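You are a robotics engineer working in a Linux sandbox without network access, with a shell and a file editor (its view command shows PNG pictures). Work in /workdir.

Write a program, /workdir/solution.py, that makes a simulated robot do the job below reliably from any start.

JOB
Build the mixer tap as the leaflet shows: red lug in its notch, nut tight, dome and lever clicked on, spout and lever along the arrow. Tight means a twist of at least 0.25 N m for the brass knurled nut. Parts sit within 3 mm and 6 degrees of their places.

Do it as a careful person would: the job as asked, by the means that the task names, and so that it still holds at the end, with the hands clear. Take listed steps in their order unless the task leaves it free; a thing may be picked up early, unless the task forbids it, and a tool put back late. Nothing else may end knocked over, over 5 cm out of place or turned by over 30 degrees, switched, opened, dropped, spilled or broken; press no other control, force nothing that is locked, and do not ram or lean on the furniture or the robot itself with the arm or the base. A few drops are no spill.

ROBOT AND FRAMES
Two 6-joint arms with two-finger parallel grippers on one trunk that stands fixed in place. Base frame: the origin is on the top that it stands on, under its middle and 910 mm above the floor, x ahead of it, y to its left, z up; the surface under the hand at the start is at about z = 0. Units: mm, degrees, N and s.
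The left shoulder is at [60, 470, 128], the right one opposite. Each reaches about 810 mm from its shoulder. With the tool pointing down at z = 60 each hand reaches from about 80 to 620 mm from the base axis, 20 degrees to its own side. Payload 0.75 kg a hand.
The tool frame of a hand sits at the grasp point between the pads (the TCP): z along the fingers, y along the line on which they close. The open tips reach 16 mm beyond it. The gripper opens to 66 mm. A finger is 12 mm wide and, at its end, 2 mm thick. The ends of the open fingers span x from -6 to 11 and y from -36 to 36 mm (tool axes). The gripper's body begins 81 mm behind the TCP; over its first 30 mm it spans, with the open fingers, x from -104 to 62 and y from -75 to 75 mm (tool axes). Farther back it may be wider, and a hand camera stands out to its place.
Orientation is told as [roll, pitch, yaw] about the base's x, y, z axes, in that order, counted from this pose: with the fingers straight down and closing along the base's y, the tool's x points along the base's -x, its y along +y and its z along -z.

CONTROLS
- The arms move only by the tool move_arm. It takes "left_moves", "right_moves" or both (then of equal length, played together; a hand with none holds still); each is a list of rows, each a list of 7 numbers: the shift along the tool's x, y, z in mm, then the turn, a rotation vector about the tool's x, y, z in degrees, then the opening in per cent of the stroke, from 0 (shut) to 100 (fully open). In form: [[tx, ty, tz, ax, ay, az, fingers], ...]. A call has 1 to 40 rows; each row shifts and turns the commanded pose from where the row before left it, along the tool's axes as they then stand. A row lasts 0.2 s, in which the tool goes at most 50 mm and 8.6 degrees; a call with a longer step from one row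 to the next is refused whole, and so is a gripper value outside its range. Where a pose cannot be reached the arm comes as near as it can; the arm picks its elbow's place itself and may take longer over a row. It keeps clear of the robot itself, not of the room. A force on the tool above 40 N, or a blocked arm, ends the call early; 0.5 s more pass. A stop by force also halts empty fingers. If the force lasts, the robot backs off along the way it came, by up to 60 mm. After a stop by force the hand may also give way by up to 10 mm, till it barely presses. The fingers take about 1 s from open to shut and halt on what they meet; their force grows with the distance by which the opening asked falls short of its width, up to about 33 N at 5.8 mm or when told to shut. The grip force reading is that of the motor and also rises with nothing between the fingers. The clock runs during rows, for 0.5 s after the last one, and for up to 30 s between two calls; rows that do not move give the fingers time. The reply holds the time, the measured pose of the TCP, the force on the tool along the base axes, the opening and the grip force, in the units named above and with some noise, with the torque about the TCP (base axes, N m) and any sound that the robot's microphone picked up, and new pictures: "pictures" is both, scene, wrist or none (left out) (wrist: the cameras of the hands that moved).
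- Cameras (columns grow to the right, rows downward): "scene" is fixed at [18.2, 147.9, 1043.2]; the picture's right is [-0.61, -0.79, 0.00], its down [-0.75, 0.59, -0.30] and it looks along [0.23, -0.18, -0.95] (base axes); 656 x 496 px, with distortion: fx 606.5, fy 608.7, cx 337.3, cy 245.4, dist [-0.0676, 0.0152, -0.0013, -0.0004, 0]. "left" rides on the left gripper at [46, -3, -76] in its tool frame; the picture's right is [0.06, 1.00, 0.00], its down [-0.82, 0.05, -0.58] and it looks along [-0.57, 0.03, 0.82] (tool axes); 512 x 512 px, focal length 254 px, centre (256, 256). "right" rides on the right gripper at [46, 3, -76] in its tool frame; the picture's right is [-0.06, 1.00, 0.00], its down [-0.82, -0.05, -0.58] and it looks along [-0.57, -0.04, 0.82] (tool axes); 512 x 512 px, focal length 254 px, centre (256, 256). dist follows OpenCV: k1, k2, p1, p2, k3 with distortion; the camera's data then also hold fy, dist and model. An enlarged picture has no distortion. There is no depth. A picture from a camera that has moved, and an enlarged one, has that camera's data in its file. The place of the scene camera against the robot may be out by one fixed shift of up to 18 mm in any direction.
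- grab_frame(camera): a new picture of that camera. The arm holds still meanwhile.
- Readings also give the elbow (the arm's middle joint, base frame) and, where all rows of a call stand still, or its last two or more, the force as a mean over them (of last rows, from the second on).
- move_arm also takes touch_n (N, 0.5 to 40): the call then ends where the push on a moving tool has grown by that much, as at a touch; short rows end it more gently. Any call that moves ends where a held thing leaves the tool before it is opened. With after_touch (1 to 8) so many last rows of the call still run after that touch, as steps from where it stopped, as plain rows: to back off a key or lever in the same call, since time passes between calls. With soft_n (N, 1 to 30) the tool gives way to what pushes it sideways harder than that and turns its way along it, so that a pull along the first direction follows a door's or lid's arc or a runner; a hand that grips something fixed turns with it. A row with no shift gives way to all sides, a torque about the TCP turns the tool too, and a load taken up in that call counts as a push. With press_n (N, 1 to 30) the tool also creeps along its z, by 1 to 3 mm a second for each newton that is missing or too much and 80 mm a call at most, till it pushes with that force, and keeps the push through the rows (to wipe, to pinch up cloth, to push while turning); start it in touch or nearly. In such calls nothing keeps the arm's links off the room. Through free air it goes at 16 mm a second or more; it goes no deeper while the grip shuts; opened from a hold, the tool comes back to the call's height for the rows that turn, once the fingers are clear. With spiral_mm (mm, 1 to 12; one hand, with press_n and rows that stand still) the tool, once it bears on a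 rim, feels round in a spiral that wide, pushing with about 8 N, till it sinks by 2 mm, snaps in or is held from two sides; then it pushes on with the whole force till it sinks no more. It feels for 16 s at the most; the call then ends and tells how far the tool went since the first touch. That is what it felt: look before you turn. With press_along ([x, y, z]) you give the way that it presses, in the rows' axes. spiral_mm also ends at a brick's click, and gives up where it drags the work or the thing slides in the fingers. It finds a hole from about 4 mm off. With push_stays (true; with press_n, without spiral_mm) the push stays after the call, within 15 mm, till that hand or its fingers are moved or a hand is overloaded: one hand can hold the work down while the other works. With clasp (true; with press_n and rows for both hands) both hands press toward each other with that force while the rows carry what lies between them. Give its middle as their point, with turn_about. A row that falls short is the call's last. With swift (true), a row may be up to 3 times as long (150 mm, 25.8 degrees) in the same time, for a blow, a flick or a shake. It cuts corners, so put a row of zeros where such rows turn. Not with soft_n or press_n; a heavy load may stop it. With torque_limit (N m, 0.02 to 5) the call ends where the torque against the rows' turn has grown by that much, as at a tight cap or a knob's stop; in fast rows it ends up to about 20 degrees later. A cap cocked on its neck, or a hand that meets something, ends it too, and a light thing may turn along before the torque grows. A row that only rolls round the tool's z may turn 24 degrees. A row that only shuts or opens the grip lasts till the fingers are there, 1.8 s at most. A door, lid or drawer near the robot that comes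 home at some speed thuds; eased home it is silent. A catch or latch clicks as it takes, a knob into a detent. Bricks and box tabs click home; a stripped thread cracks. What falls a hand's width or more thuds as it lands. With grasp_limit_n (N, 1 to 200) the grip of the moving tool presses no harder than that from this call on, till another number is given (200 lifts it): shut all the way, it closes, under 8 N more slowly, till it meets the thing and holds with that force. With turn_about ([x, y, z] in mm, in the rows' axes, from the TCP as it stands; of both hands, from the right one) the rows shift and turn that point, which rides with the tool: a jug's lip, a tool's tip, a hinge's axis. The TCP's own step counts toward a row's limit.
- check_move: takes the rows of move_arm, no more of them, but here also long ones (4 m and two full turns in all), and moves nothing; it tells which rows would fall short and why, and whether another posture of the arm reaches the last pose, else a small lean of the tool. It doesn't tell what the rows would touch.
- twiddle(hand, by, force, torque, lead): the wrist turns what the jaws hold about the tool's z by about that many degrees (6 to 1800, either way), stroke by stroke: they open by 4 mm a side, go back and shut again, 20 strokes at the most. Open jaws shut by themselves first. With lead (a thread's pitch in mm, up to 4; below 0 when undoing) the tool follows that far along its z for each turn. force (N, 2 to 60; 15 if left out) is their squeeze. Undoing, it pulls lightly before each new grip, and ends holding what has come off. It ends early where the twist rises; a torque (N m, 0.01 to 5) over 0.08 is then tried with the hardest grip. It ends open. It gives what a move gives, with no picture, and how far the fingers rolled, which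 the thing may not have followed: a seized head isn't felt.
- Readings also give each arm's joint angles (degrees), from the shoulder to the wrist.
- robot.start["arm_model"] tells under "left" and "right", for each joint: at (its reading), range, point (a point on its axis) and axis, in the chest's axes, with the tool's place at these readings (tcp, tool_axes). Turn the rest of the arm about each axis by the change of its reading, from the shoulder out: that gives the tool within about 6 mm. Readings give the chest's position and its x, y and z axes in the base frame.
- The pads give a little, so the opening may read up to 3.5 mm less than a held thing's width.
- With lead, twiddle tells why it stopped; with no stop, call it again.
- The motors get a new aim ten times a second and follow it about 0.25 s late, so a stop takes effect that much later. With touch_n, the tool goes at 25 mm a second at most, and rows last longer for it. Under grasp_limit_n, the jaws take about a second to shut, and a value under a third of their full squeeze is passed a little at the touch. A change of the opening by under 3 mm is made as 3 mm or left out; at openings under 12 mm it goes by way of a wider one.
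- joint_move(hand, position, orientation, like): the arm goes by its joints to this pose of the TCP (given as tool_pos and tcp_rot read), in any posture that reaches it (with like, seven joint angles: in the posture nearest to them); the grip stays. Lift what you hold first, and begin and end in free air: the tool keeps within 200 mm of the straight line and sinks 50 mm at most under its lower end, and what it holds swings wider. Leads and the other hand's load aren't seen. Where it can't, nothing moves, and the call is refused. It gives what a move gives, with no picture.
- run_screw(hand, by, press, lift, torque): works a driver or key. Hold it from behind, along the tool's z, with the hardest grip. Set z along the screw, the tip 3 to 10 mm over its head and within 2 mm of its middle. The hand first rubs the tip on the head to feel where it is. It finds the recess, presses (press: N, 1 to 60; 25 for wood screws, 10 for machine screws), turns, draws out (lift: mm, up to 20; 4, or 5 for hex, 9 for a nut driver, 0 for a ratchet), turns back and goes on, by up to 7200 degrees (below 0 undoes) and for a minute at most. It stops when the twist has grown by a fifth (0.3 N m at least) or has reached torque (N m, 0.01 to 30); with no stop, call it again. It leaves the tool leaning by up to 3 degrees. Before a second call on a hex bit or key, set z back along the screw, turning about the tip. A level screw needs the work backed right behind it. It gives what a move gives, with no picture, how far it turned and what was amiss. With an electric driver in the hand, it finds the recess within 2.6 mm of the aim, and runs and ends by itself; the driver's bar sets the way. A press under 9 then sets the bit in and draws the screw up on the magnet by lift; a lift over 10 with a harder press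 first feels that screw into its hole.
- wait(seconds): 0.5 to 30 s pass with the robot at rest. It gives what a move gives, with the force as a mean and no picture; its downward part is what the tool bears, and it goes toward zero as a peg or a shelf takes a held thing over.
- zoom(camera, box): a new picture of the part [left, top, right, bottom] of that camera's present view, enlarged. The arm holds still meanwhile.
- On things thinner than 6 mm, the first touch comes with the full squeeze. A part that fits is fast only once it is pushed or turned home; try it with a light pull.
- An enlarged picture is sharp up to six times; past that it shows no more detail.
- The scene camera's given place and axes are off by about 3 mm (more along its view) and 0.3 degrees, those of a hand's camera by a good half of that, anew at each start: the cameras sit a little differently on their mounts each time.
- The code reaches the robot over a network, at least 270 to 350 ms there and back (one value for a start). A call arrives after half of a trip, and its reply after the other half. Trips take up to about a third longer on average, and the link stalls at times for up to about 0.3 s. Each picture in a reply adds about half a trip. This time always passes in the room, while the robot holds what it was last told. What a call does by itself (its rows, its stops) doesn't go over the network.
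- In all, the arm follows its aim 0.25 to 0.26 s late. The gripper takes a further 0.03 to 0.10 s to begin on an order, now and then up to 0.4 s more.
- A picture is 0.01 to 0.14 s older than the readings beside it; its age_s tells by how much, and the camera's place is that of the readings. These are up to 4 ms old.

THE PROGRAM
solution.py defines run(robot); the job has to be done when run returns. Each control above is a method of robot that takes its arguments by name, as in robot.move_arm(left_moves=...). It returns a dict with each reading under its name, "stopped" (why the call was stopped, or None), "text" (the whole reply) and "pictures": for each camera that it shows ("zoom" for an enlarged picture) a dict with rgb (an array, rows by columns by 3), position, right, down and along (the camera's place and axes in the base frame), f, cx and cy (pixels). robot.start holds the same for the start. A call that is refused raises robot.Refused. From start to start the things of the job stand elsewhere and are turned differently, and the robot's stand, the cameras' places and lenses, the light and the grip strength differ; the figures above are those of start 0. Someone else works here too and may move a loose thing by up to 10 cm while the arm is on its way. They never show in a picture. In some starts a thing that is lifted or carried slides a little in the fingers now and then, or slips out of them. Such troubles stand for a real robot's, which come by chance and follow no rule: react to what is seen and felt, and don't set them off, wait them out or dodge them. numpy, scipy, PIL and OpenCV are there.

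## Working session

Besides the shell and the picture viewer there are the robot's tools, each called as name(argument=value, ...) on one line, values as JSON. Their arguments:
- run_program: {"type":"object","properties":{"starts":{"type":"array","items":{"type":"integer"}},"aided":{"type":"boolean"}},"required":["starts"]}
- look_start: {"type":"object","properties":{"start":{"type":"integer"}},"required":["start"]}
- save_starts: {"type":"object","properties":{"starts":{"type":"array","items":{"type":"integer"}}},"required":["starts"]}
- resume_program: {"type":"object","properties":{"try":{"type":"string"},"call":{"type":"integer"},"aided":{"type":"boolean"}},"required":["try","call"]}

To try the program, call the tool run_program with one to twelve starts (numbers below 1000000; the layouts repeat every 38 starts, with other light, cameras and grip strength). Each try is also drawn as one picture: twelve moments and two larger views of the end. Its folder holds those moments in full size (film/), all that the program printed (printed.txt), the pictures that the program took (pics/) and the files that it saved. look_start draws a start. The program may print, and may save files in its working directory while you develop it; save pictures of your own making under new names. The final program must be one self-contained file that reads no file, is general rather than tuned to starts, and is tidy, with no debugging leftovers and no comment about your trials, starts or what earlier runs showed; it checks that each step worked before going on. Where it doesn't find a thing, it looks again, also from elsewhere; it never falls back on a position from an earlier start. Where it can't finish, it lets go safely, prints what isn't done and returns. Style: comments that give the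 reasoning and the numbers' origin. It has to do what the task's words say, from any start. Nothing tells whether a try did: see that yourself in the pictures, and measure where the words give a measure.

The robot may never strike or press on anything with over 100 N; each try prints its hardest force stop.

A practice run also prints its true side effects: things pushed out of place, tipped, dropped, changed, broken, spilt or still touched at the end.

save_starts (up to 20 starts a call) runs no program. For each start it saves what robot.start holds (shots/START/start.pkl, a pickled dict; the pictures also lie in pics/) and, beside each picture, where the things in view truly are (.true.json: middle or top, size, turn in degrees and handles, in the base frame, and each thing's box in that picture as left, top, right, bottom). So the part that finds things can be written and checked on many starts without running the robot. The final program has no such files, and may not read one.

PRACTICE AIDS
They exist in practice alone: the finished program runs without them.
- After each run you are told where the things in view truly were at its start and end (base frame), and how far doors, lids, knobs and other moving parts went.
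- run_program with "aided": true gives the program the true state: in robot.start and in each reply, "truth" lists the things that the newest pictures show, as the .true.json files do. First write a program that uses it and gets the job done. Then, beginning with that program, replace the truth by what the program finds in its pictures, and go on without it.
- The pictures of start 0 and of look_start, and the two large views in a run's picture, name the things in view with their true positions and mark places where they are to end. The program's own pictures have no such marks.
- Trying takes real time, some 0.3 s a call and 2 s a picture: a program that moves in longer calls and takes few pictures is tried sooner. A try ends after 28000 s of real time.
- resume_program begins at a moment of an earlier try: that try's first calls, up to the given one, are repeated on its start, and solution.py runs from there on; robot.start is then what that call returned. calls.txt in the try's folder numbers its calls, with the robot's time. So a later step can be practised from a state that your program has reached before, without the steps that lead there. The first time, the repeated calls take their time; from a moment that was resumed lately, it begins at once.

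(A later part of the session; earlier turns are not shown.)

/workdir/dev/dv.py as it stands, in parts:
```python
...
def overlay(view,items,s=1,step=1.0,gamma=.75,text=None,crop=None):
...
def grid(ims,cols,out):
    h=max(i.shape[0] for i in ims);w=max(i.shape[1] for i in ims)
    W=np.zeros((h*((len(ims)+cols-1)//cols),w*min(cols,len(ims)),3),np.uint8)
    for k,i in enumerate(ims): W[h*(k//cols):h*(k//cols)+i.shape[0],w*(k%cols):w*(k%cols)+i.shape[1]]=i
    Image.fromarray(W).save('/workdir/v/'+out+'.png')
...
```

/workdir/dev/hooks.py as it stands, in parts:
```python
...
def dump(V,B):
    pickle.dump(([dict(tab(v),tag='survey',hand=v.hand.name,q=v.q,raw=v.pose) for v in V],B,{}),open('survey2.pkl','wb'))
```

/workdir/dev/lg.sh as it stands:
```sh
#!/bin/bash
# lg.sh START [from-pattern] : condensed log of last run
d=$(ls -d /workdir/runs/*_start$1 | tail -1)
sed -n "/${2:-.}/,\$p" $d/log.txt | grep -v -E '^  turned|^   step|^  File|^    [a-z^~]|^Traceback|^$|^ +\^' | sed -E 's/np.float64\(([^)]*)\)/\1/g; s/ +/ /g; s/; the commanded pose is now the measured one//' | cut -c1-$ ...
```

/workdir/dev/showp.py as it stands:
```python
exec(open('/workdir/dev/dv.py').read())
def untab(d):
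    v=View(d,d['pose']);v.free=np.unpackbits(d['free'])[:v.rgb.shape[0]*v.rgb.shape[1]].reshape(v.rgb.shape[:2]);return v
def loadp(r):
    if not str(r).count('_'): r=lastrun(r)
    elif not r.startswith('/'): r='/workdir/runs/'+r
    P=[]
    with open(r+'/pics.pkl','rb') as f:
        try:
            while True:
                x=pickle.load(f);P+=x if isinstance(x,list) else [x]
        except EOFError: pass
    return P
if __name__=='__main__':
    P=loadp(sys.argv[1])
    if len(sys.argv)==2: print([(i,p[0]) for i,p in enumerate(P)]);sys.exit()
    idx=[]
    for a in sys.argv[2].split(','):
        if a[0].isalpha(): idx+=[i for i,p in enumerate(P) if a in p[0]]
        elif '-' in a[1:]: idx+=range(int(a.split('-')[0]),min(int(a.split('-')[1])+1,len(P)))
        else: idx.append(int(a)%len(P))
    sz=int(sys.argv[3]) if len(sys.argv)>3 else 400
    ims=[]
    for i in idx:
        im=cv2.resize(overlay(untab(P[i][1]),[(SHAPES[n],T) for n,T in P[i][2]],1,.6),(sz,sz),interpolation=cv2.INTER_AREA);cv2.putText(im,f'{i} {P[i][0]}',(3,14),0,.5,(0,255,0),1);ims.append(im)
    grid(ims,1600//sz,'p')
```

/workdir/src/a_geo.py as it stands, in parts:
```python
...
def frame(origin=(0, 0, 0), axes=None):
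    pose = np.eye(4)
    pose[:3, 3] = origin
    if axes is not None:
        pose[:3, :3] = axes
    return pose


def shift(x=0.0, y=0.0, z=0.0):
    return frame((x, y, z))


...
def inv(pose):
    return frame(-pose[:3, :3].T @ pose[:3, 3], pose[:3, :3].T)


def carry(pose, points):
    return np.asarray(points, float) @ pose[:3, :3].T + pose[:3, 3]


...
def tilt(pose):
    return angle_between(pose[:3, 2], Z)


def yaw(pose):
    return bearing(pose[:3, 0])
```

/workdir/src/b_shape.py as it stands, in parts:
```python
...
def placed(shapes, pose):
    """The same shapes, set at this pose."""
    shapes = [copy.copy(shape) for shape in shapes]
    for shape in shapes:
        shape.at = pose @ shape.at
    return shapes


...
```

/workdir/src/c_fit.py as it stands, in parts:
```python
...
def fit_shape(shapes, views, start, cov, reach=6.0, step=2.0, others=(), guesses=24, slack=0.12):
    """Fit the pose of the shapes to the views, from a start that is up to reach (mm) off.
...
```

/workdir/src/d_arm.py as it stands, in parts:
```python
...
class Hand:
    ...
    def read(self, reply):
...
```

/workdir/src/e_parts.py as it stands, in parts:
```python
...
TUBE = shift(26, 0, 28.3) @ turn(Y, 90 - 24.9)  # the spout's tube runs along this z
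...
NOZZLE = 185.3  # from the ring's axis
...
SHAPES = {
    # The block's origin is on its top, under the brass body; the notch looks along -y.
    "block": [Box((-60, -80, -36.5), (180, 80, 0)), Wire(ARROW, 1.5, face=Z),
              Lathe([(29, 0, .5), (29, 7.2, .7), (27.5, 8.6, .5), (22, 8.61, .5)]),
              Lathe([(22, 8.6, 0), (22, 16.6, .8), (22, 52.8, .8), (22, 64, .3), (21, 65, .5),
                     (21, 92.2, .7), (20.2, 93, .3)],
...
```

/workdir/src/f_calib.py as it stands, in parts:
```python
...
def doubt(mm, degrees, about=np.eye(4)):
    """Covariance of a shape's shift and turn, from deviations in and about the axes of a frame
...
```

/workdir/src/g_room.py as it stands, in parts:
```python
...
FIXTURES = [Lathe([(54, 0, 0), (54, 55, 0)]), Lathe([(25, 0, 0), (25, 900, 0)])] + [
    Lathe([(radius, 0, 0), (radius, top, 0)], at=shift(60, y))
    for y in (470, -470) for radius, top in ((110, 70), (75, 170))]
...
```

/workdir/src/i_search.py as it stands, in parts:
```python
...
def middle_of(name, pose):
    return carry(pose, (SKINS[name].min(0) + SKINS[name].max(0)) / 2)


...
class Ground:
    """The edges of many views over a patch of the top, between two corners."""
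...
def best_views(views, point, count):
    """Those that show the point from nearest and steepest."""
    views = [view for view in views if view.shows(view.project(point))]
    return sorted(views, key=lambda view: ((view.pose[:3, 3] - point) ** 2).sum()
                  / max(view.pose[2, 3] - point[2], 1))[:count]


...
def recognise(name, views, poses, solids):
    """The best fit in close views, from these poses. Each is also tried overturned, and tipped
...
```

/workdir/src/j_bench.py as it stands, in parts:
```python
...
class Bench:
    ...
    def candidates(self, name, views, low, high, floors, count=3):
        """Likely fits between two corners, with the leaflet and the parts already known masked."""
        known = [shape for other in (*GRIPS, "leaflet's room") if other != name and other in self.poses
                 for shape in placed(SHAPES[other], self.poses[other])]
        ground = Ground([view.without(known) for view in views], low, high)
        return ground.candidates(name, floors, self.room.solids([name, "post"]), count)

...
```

```bash
cd /workdir && cat dev/dv.py | head -60; ls dev; cat > /tmp/t1.py <<'EOF'
import sys
sys.argv=['x']
exec(open('/workdir/dev/showp.py').read().split("if __name__")[0])
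import os;os.chdir('/tmp');exec(open('/workdir/dev/hooks.py').read())
def log(*a): print(*a)
V,B,_=pickle.load(open('/workdir/runs/030_start67/survey2.pkl','rb'))
views=[untab(d) for d in V]
solids=FIXTURES+[s for s in placed(SHAPES['block'],B) if not isinstance(s,Wire)]
t=time.time()
fits=Ground(views,(0,-540),(580,540)).candidates('spout',(0,9),solids,3)
print(time.time()-t)
for f in fits[:8]: print(round(f.merit,2),round(f.score,2),middle_of('spout',f.pose).round(),round(tilt(f.pose)),round(yaw(f.pose)))
P=loadp('030_start67')
print(middle_of('spout',P[31][2][0][1]),carry(P[31][2][0][1],[(0,0,27),(NOZZLE,0,92)]))
print(carry(fits[0].pose,[(0,0,27),(NOZZLE,0,92)]))
pickle.dump([f.pose for f in fits],open('/tmp/c67.pkl','wb'))
EOF
python3 /tmp/t1.py
```

```text
import sys,json,pickle,glob,time
for _f in sorted(glob.glob('/workdir/src/[a-y]_*.py')): exec(compile(open(_f).read(),_f,'exec'))
from PIL import Image
np.set_printoptions(precision=2,suppress=True,linewidth=170)
def loadpic(f):
    p=json.load(open(f[:-4]+'.json'))
    for k in('position','right','down','along'): p[k]=np.array(p[k])
    p['rgb']=np.array(Image.open(f).convert('RGB')); return p
def overlay(view,items,s=1,step=1.0,gamma=.75,text=None,crop=None):
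    im=(255*(view.rgb/255.)**gamma).astype(np.uint8)
    im=cv2.resize(im,None,fx=s,fy=s,interpolation=cv2.INTER_CUBIC)
    cols=[(0,255,0),(255,0,255),(0,255,255),(255,255,0),(255,0,0),(80,80,255)]
    allu=[]
    for k,(sh,T) in enumerate(items):
        P,D,w,_=seen_edges(sh,carry(inv(T),view.pose[:3,3]),step)
        u=view.project(carry(T,P));u=u[view.shows(u)]*s;allu.append(u)
        for x,y in u.astype(int): im[y,x]=cols[k%6]
    if crop is not None and len(np.vstack(allu)):
        u=np.vstack(allu);c=(u.min(0)+u.max(0))/2;h=int(max(u.max(0)-u.min(0))/2+20)
        im=np.pad(im,((h,h),(h,h),(0,0)))[int(c[1]):int(c[1])+2*h,int(c[0]):int(c[0])+2*h]
        im=cv2.resize(im,(crop,crop),interpolation=cv2.INTER_AREA)
    im=np.ascontiguousarray(im)
    if text: cv2.putText(im,text,(3,14),0,.5,(0,255,0),1)
    return im
def grid(ims,cols,out):
    h=max(i.shape[0] for i in ims);w=max(i.shape[1] for i in ims)
    W=np.zeros((h*((len(ims)+cols-1)//cols),w*min(cols,len(ims)),3),np.uint8)
    for k,i in enumerate(ims): W[h*(k//cols):h*(k//cols)+i.shape[0],w*(k%cols):w*(k%cols)+i.shape[1]]=i
    Image.fromarray(W).save('/workdir/v/'+out+'.png')
def start_truth(s):
    T={}
    for c in ('scene','left','right'):
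        for t in json.load(open(f'/workdir/shots/{s%38}/pics/000_{c}.true.json'))['things']: T[t['name']]=t
    return T
def lastrun(s): return sorted(glob.glob(f'/workdir/runs/*_start{s}'))[-1]
absent.py
absent2.py
base.py
blockfits.pkl
brief.sh
build.sh
chaos.py
clicks.py
close1.py
close2.py
close3.py
close4.py
closeposes.pkl
det0.py
det1.py
det2.py
det3.py
det4.py
det5.py
det6.py
det7.py
det8.py
det9.py
dv.py
ed.py
err2.py
errmodel.py
ev1.py
geom.py
hooks.py
insp1.py
lay.py
leaf.py
leaf2.py
lg.sh
mem.py
mont.py
ortho.py
par.sh
peek.py
plan.py
plan2.py
plan3.py
post1.py
probe2.py
probe3.py
rim.py
rim2.py
seat.py
seat2.py
showp.py
spoutonly.py
sv.py
t_close.py
t_common.py
t_fric.py
t_probe.py
t_settle.py
t_survey.py
t_x1.py
tab.py
tips.py
11.296367883682251
0.15 0.21 [ 301. -284.   25.] 79 158
0.14 0.2 [ 301. -285.   20.] 89 157
0.13 0.19 [ 308. -284.   27.] 95 119
0.13 0.19 [ 294. -285.   31.] 114 -15
0.13 0.19 [ 307. -284.   26.] 93 120
0.12 0.2 [ 321. -305.   31.] 93 -50
0.12 0.16 [ 302. -298.   25.] 95 -61
0.12 0.19 [ 321. -302.   37.] 88 -22
[ 321.35 -298.49   34.18] [[ 390.47 -357.23   38.51]
 [ 239.82 -231.61   29.18]]
[[ 367.63 -343.68   41.45]
 [ 223.06 -215.85    5.12]]
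```

```bash
cd /workdir && cat > /tmp/t2.py <<'EOF'
import sys
sys.argv=['x']
exec(open('/workdir/dev/showp.py').read().split("if __name__")[0])
import os;os.chdir('/tmp');exec(open('/workdir/dev/hooks.py').read())
def log(*a): pass
V,B,_=pickle.load(open('/workdir/runs/030_start67/survey2.pkl','rb'))
views=[untab(d) for d in V]
solids=FIXTURES+[s for s in placed(SHAPES['block'],B) if not isinstance(s,Wire)]
P=loadp('030_start67');T=P[31][2][0][1]
C=pickle.load(open('/tmp/c67.pkl','rb'))
own=frame(middle_of('spout',np.eye(4)))
mid=middle_of('spout',T)
vs=best_views(views,mid,7)
f=fit_shape(SHAPES['spout'],vs,T,doubt(5,(12,12,8),inv(T)@frame(mid)),reach=9,step=3,others=solids,slack=1.1);print('survey at truth',f.merit,f.score,f.parts,len(vs))
grid([overlay(v,[(SHAPES['spout'],f.pose)],2,1,crop=400) for v in vs],4,'p')
for i in (0,22,24,30,34,38):
    vs=[untab(P[k][1]) for k in (i,i+1)]
    f=recognise('spout',vs,[T],solids);print(i,'truth start',round(f.merit,2),round(f.score,2),f.parts,middle_of('spout',f.pose).round())
vs=[untab(P[k][1]) for k in (0,1)]
for reach,g in ((11,40),(20,100),(30,200)):
  for d in (0,-22,22):
    t=time.time()
    f=fit_shape(SHAPES['spout'],vs,C[0]@TUBE@shift(z=d)@inv(TUBE),doubt(reach*.55,9,own),reach=reach,step=3,others=solids,guesses=g,slack=.4);print(reach,d,round(f.merit,2),round(f.score,2),middle_of('spout',f.pose).round(),round(time.time()-t,2))
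EOF
python3 /tmp/t2.py
```

```text
survey at truth 0.23404616012522192 0.35286041048010763 [(0.36, 1099), (0.42, 1156), (0.25, 772)] 7
0 truth start 0.27 0.33 [(0.39, 237), (0.32, 426), (0.29, 247)] [ 319. -298.   34.]
22 truth start 0.26 0.34 [(0.45, 348), (0.34, 433), (0.22, 290)] [ 322. -298.   33.]
24 truth start 0.16 0.31 [(0.26, 351), (0.49, 434), (0.1, 290)] [ 316. -297.   43.]
30 truth start 0.2 0.38 [(0.41, 688), (0.43, 433), (0.11, 159)] [ 321. -298.   34.]
34 truth start 0.22 0.32 [(0.33, 428), (0.42, 412), (0.16, 286)] [ 319. -300.   36.]
38 truth start 0.23 0.37 [(0.37, 658), (0.46, 448), (0.16, 213)] [ 322. -301.   36.]
11 0 0.11 0.2 [ 302. -279.   21.] 0.12
11 -22 0.24 0.32 [ 319. -298.   32.] 0.11
11 22 0.07 0.12 [ 287. -264.   16.] 0.11
20 0 0.14 0.26 [ 313. -292.   28.] 0.18
20 -22 0.12 0.29 [ 324. -295.   13.] 0.17
20 22 0.08 0.13 [ 294. -281.   14.] 0.17
30 0 0.28 0.34 [ 319. -298.   34.] 0.37
30 -22 0.28 0.34 [ 319. -298.   34.] 0.41
30 22 0.11 0.2 [ 302. -279.   21.] 0.39
```

View /workdir/v/p.png

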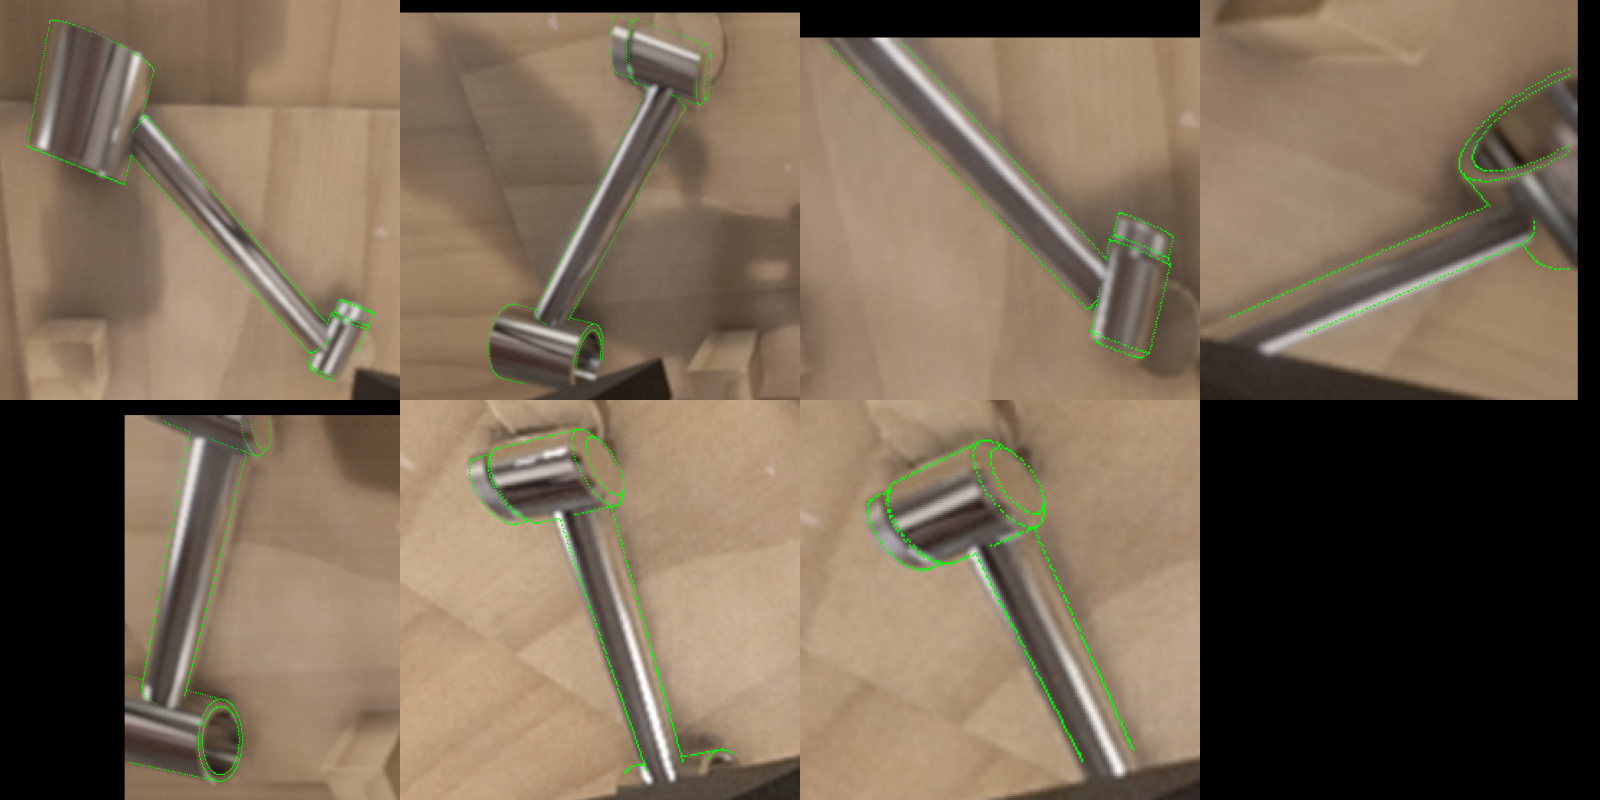

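```bash
cd /workdir && for n in spout cartridge nut dome lever; do echo "== $n"; grep -h "^inspect $n" runs/02[2-9]*/log.txt runs/03*/log.txt | awk '{printf "%s/%s\n",$3,$4}' | sort -n | tr '\n' ' ' | cut -c1-900; echo; done; echo; grep -h "^ refit" runs/02[6-9]*/log.txt runs/03*/log.txt | awk '{print $2,$3,$4,$5}' | sort -k2 -n | head -40 | tr '\n' ';'
```

```text
== spout
0.02/0.04 0.02/0.04 0.03/0.05 0.03/0.05 0.05/0.08 0.05/0.13 0.05/0.19 0.06/0.12 0.08/0.19 0.08/0.2 0.09/0.17 0.09/0.2 0.1/0.07 0.1/0.13 0.11/0.19 0.17/0.32 0.2/0.38 0.21/0.07 0.22/0.32 0.22/0.4 0.22/0.41 0.22/0.44 0.23/0.37 0.25/0.32 0.27/0.45 0.27/0.45 0.27/0.47 0.27/0.49 0.28/0.44 0.28/0.46 0.29/0.44 0.3/0.43 0.3/0.51 0.31/0.49 0.32/0.45 0.32/0.48 0.34/0.48 0.35/0.49 0.35/0.49 0.36/0.03 0.36/0.46 0.36/0.51 0.37/0.51 0.37/0.52 0.38/0.48 0.38/0.49 0.38/0.5 0.38/0.52 0.39/0.46 0.39/0.49 0.39/0.5 0.39/0.5 0.39/0.51 0.39/0.52 0.39/0.53 0.4/0.53 0.4/0.54 0.4/0.56 0.41/0.49 0.41/0.5 0.41/0.53 0.41/0.57 0.42/0.54 0.42/0.55 0.42/0.6 0.43/0.34 0.43/0.49 0.43/0.57 0.43/0.57 0.43/0.58 0.44/0.04 0.44/0.04 0.44/0.55 0.44/0.57 0.44/0.61 0.45/0.58 0.46/0.34 0.47/0.27 0.47/0.44 0.47/0.54 0.47/0.55 0.47/0.59 0.47/0.6 0.48/0.32 0.48/0.56 0.49/0.6 0.49/0.6 0.5/0.61 0.5/0.62 0.51/0.58 0.52/0.35 0.52/0.62 0

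== cartridge
0.04/0.05 0.06/0.08 0.11/0.12 0.16/0.16 0.19/0.19 0.19/0.2 0.2/0.2 0.2/0.22 0.22/0.22 0.28/0.46 0.29/0.34 0.31/0.5 0.34/0.54 0.35/0.49 0.35/0.52 0.36/0.49 0.36/0.5 0.37/0.47 0.38/0.5 0.39/0.47 0.39/0.49 0.39/0.49 0.4/0.43 0.43/0.43 0.45/0.53 0.46/0.46 0.46/0.46 0.46/0.47 0.47/0.47 0.47/0.47 0.47/0.53 0.47/0.53 0.47/0.53 0.48/0.48 0.48/0.48 0.48/0.48 0.48/0.54 0.48/0.57 0.49/0.4 0.49/0.49 0.49/0.49 0.49/0.49 0.49/0.49 0.49/0.53 0.49/0.55 0.49/0.6 0.5/0.5 0.5/0.54 0.5/0.54 0.5/0.56 0.5/0.57 0.5/0.58 0.5/0.58 0.51/0.46 0.51/0.51 0.51/0.55 0.51/0.56 0.51/0.57 0.51/0.58 0.52/0.55 0.52/0.56 0.52/0.58 0.52/0.6 0.52/0.6 0.52/0.61 0.53/0.59 0.53/0.6 0.53/0.62 0.54/0.6 0.54/0.61 0.54/0.61 0.54/0.62 0.54/0.64 0.55/0.56 0.55/0.58 0.55/0.61 0.55/0.62 0.55/0.63 0.56/0.57 0.56/0.62 0.56/0.62 0.56/0.62 0.56/0.63 0.56/0.63 0.56/0.64 0.57/0.59 0.57/0.61 0.57/0.62 0.57/0.63 0.57/0.66 0.57/0.67 0.58/0.4 0.5

== nut
0.05/0.05 0.06/0.06 0.26/0.26 0.3/0.3 0.34/0.34 0.34/0.34 0.35/0.35 0.38/0.38 0.49/0.49 0.56/0.56 0.56/0.56 0.57/0.57 0.58/0.58 0.58/0.58 0.59/0.59 0.61/0.61 0.62/0.62 0.63/0.63 0.64/0.64 0.64/0.64 0.64/0.64 0.65/0.65 0.65/0.65 0.65/0.65 0.65/0.65 0.66/0.66 0.66/0.66 0.67/0.67 0.68/0.68 0.68/0.68 0.69/0.69 0.69/0.69 0.7/0.7 0.7/0.7 0.7/0.7 0.71/0.71 0.71/0.71 0.71/0.71 0.71/0.71 0.72/0.72 0.72/0.72 0.72/0.72 0.73/0.73 0.73/0.73 0.73/0.73 0.73/0.73 0.74/0.74 0.74/0.74 0.75/0.75 0.75/0.75 0.75/0.75 0.76/0.76 0.76/0.76 0.76/0.76 0.76/0.76 0.76/0.76 0.76/0.76 0.76/0.76 0.77/0.77 0.77/0.77 0.78/0.78 0.79/0.79 0.8/0.8 0.81/0.81 0.81/0.81 0.81/0.81 0.81/0.81 0.82/0.82 

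== dome
0.06/0.06 0.06/0.06 0.07/0.07 0.07/0.07 0.07/0.07 0.07/0.07 0.08/0.08 0.08/0.08 0.08/0.08 0.09/0.09 0.09/0.09 0.09/0.09 0.09/0.09 0.1/0.1 0.1/0.1 0.1/0.1 0.11/0.11 0.11/0.11 0.11/0.11 0.12/0.12 0.13/0.13 0.13/0.14 0.13/0.14 0.14/0.14 0.15/0.15 0.16/0.16 0.17/0.17 0.17/0.17 0.18/0.18 0.18/0.18 0.19/0.19 0.19/0.25 0.2/0.2 0.21/0.21 0.21/0.21 0.21/0.21 0.21/0.21 0.22/0.22 0.22/0.22 0.22/0.22 0.22/0.22 0.23/0.23 0.23/0.23 0.24/0.24 0.24/0.24 0.24/0.24 0.24/0.24 0.25/0.25 0.25/0.25 0.25/0.25 0.26/0.26 0.26/0.26 0.26/0.26 0.26/0.26 0.26/0.26 0.26/0.27 0.27/0.27 0.27/0.27 0.27/0.27 0.27/0.27 0.27/0.27 0.28/0.28 0.28/0.28 0.29/0.29 0.29/0.29 0.29/0.29 0.29/0.29 0.29/0.29 0.29/0.29 0.29/0.29 0.29/0.3 0.29/0.31 0.3/0.3 0.3/0.3 0.3/0.3 0.31/0.31 0.31/0.31 0.31/0.31 0.32/0.32 0.32/0.32 0.32/0.33 0.33/0.33 0.33/0.33 0.33/0.33 0.33/0.33 0.34/0.34 0.34/0.34 0.34/0.34 0.34/0.34 0.35/0.35 0.35/0.35 0.36/

== lever
0.04/0.07 0.05/0.05 0.1/0.17 0.1/0.18 0.11/0.11 0.15/0.12 0.15/0.13 0.18/0.22 0.19/0.15 0.2/0.24 0.21/0.24 0.22/0.24 0.22/0.25 0.22/0.29 0.23/0.24 0.23/0.3 0.27/0.18 0.29/0.16 0.29/0.27 0.3/0.17 0.34/0.12 0.34/0.28 0.36/0.3 0.36/0.32 0.39/0.32 0.41/0.41 0.45/0.5 0.45/0.5 0.47/0.54 0.49/0.49 0.49/0.52 0.5/0.53 0.5/0.55 0.5/0.58 0.51/0.51 0.52/0.45 0.52/0.56 0.53/0.53 0.54/0.43 0.54/0.57 0.54/0.57 0.54/0.58 0.54/0.58 0.54/0.59 0.54/0.62 0.55/0.56 0.55/0.59 0.56/0.59 0.56/0.6 0.56/0.6 0.56/0.62 0.57/0.58 0.57/0.58 0.57/0.6 0.57/0.6 0.57/0.61 0.57/0.61 0.57/0.61 0.57/0.61 0.57/0.63 0.57/0.64 0.58/0.59 0.58/0.59 0.58/0.61 0.58/0.62 0.58/0.62 0.58/0.62 0.58/0.62 0.58/0.64 0.58/0.64 0.59/0.59 0.59/0.61 0.59/0.61 0.59/0.61 0.59/0.62 0.59/0.62 0.59/0.62 0.59/0.63 0.59/0.64 0.59/0.65 0.59/0.65 0.59/0.65 0.59/0.65 0.6/0.62 0.6/0.63 0.6/0.66 0.6/0.66 0.6/0.66 0.6/0.66 0.61/0.51 0.61/0.54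 0.61/0.56 0


lever 0.03 528 3;dome 0.04 301 3;cartridge 0.05 406 3;dome 0.05 255 3;dome 0.05 297 3;dome 0.05 319 3;lever 0.05 458 3;dome 0.06 256 3;dome 0.06 259 3;dome 0.06 314 3;dome 0.08 119 3;dome 0.08 317 3;dome 0.09 309 3;dome 0.1 283 3;spout 0.1 138 3;spout 0.11 121 3;dome 0.12 264 3;dome 0.16 262 3;spout 0.16 185 3;spout 0.19 130 3;spout 0.23 121 3;dome 0.24 230 3;spout 0.25 91 3;spout 0.26 89 3;spout 0.29 81 3;spout 0.32 89 3;spout 0.37 76 3;spout 0.37 88 3;spout 0.38 89 1;spout 0.39 114 1;spout 0.39 260 1;spout 0.39 87 1;spout 0.39 87 3;spout 0.39 91 1;spout 0.39 95 1;spout 0.4 112 1;spout 0.4 114 1;spout 0.4 394 1;spout 0.4 90 3;lever 0.41 518 1;
```

```bash
cd /workdir && W=170 dev/lg.sh 69 '===== spout' | sed -n '1,32p'
```

```text
===== spout 202.1 128.0
choose spout 3.71 ('right', 19.4, 'lean', 53, 'way', 0)
 refit spout 0.51 327 1 [-4.84 -1.32 -1.57 -0.39 1.13 0.01]
 shut spout t=224.0 gap=20.4 F=[-0.2 -0.6 3.2] T=[0.12 0.04 0. ]
 refit spout 0.5 162 1 [ 2.08 -0.07 0.29 -0.42 -1.09 -1.34]
 block 0.58 649 1 top moved [-1.55 -1.99 0.4 ] [-0.14 0.07 0.43]
 refit spout 0.57 160 1 [ 0.11 -0.09 0.57 -0.14 -0.11 -0.7 ]
 block 0.53 40 1 top moved [ 0.02 -0.44 -0.16] [-0.07 -0.03 0.06]
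 above [-0.01 -0.09 93.8 0.05 -0.32 0.25] t=251.1 gap=20.4 F=[ 0.1 1.4 -3.9] T=[-0.04 0.04 -0.16]
 press 3 {} [-1.54 1.36 92.72 0.37 0.69 -0.34] t=254.7 gap=20.4 F=[-0.4 -0.7 0.3] T=[ 0.07 0.1 -0.05]
 refit spout 0.55 160 1 [-0.71 -0.85 1.05 -0.2 0.64 0.3 ]
 hang [-2.24 0.5 93.77 0.18 1.33 -0.04] t=254.7 gap=20.4 F=[-0.4 -0.7 0.3] T=[ 0.07 0.1 -0.05]
 !! t=272.3 gap=20.4 F=[0.9 0.1 1.7] T=[0.25 0.01 0.07] None ['the right tool went since the first touch: [-2.1, 0.1, -7.3]']
 press 3 {'spiral_mm': 6} [-3.32 0.66 87.71 1.1 2.34 -0.7 ] t=272.3 gap=20.4 F=[0.9 0.1 1.7] T=[0.25 0.01 0.07]
 refit spout 0.19 130 3 [-0.88 0.64 2.46 -3.36 0.3 -4.44]
<run_path>.Missing: spout
TROUBLE Missing('spout')
 recognise spout [(0.56, 0), (0.17, 174)]
inspect spout 0.44 0.57 1387 mid [ 285. -200. 65.] tilt 0 yaw -4
choose spout 3.73 ('right', 19.4, 'lean', 53, 'way', 0)
 refit spout 0.57 391 1 [-4.75 -1.87 -1.6 -0.83 1.15 -0.13]
 shut spout t=337.4 gap=20.4 F=[ 0.1 -0.5 3.2] T=[0.09 0.04 0.09]
 refit spout 0.52 158 1 [ 2.21 1.32 -0.12 0.53 -1.45 -2.02]
 block 0.64 586 1 top moved [-0.41 0.64 0.48] [0.05 0.01 0.09]
 refit spout 0.59 155 1 [ 0.46 -0.46 -0.21 -0.68 -0.5 -0.57]
 block 0.49 50 1 top moved [ 0.21 -0.83 -0.37] [-0.16 -0.06 -0. ]
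 above [-0.33 0.96 96.32 0.27 -0.08 0.23] t=369.7 gap=20.4 F=[ 0.3 2.1 -2.9] T=[ 0.06 -0.04 0.08]
 press 3 {} [ 1.69 1.48 91.18 0.29 0.22 -0.33] t=373.2 gap=20.4 F=[-0.5 -1. 0.7] T=[-0.01 0.13 -0.04]
 refit spout 0.54 158 1 [-0.49 -0.99 0.61 -0.17 0.51 0.41]
 hang [ 1.2 0.5 91.79 0.12 0.73 0.08] t=373.2 gap=20.4 F=[-0.5 -1. 0.7] T=[-0.01 0.13 -0.04]
 !! t=378.6 gap=20.4 F=[-0.2 -0.4 -0.2] T=[0.14 0.1 0.19] stopped in row 5 (right hand): it sank and bears again, or is held from two sides ['the right tool went since th
 press 3 {'spiral_mm': 6} [ 2.47 3.51 61.29 0.21 1.05 -0.56] t=378.6 gap=20.4 F=[-0.2 -0.4 -0.2] T=[0.14 0.1 0.19]
```

```bash
cd /workdir && sed -n '/===== cartridge/,$p' runs/028_start58/log.txt | grep -E '^inspect|^choose|red|TROUBLE|!!' | cut -c1-150 | head -24; python3 dev/showp.py 028_start58 | tr -d "'" | cut -c1-1300
```

```text
choose cartridge  0.96 ('left', 35.2, 'lean', 10, 'way', 0)
    !! t=521.6 gap=0.0 F=[ 0.6 -0.5 -2.7] T=[-0.07  0.02  0.03] stopped in row 7 (left hand): the held thing left the tool; the commanded pose is now 
<run_path>.Trouble: stopped in row 7 (left hand): the held thing left the tool; the commanded pose is now the measured one
TROUBLE Trouble('stopped in row 7 (left hand): the held thing left the tool; the commanded pose is now the measured one')
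  red 0.22
inspect cartridge 0.28 0.46 682 mid [135.  26.  26.] tilt 89 yaw -18
  red 0.0
inspect cartridge 0.22 0.22 414 mid [47.  7. 90.] tilt 105 yaw -13
  red 0.0
inspect cartridge 0.06 0.08 384 mid [223.  28.  36.] tilt 27 yaw -170
  red 0.0
inspect cartridge 0.19 0.2 467 mid [260.  46.  76.] tilt 62 yaw 81
  red 0.37 45.0
  red 0.37
inspect cartridge 0.58 0.58 662 mid [135.  25.  26.] tilt 90 yaw 156
choose cartridge  inf None
choose cartridge aside inf None
TROUBLE Trouble('neither hand can take the cartridge')
  red 0.39
inspect cartridge 0.56 0.64 731 mid [135.  26.  27.] tilt 89 yaw 155
choose cartridge  inf None
choose cartridge aside inf None
TROUBLE Trouble('neither hand can take the cartridge')
  red 0.36
[(0, insp spout), (1, insp spout), (2, insp nut), (3, insp nut), (4, insp dome), (5, insp dome), (6, insp cartridge), (7, insp cartridge), (8, insp lever), (9, insp lever), (10, refit spout), (11, refit spout), (12, insp spout), (13, insp spout), (14, refit spout), (15, refit spout), (16, block), (17, refit spout), (18, refit spout), (19, block), (20, refit spout), (21, insp spout), (22, insp spout), (23, refit spout), (24, refit spout), (25, block), (26, refit spout), (27, refit spout), (28, refit spout), (29, refit spout), (30, block), (31, block), (32, check spout), (33, check spout), (34, refit spout), (35, block), (36, block), (37, check spout), (38, check spout), (39, refit spout), (40, block), (41, block), (42, check spout), (43, check spout), (44, refit cartridge), (45, refit cartridge), (46, insp cartridge), (47, insp cartridge), (48, insp cartridge), (49, insp cartridge), (50, insp cartridge), (51, insp cartridge), (52, insp cartridge), (53, insp cartridge), (54, block), (55, block), (56, check cartridge), (57, check cartridge), (58, insp cartridge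), (59, insp cartridge), (60, insp cartridge), (61, insp cartridge), (62, insp cartridge), (63, insp cartridge), (64, insp cartridge), (65, insp cartridge), (66, insp cartridge), (67, insp cartridge), (68, insp cartridge), (69
```

```bash
cd /workdir && python3 dev/showp.py 028_start58 46,47,58,59,60,61,56,57 400; sed -n '/===== cartridge/,$p' runs/028_start58/log.txt | grep -E '^inspect' | awk '{printf "%s/%s y%s; ",$3,$4,$NF}'
```

```text
0.28/0.46 y-18; 0.22/0.22 y-13; 0.06/0.08 y-170; 0.19/0.2 y81; 0.58/0.58 y156; 0.56/0.64 y155; 0.65/0.66 y155; 0.35/0.52 y-22; 0.52/0.6 y156; 0.39/0.49 y-21; 0.66/0.66 y156; 0.56/0.63 y156; 0.66/0.67 y155; 0.34/0.54 y-21; 0.35/0.49 y-20; 0.47/0.53 y152; 0.64/0.64 y157; 0.53/0.62 y155; 0.65/0.67 y155; 0.36/0.49 y-22; 0.36/0.5 y-21; 0.38/0.5 y-21; 0.66/0.66 y156; 0.55/0.63 y155; 0.65/0.66 y155; 0.31/0.5 y-26; 
```

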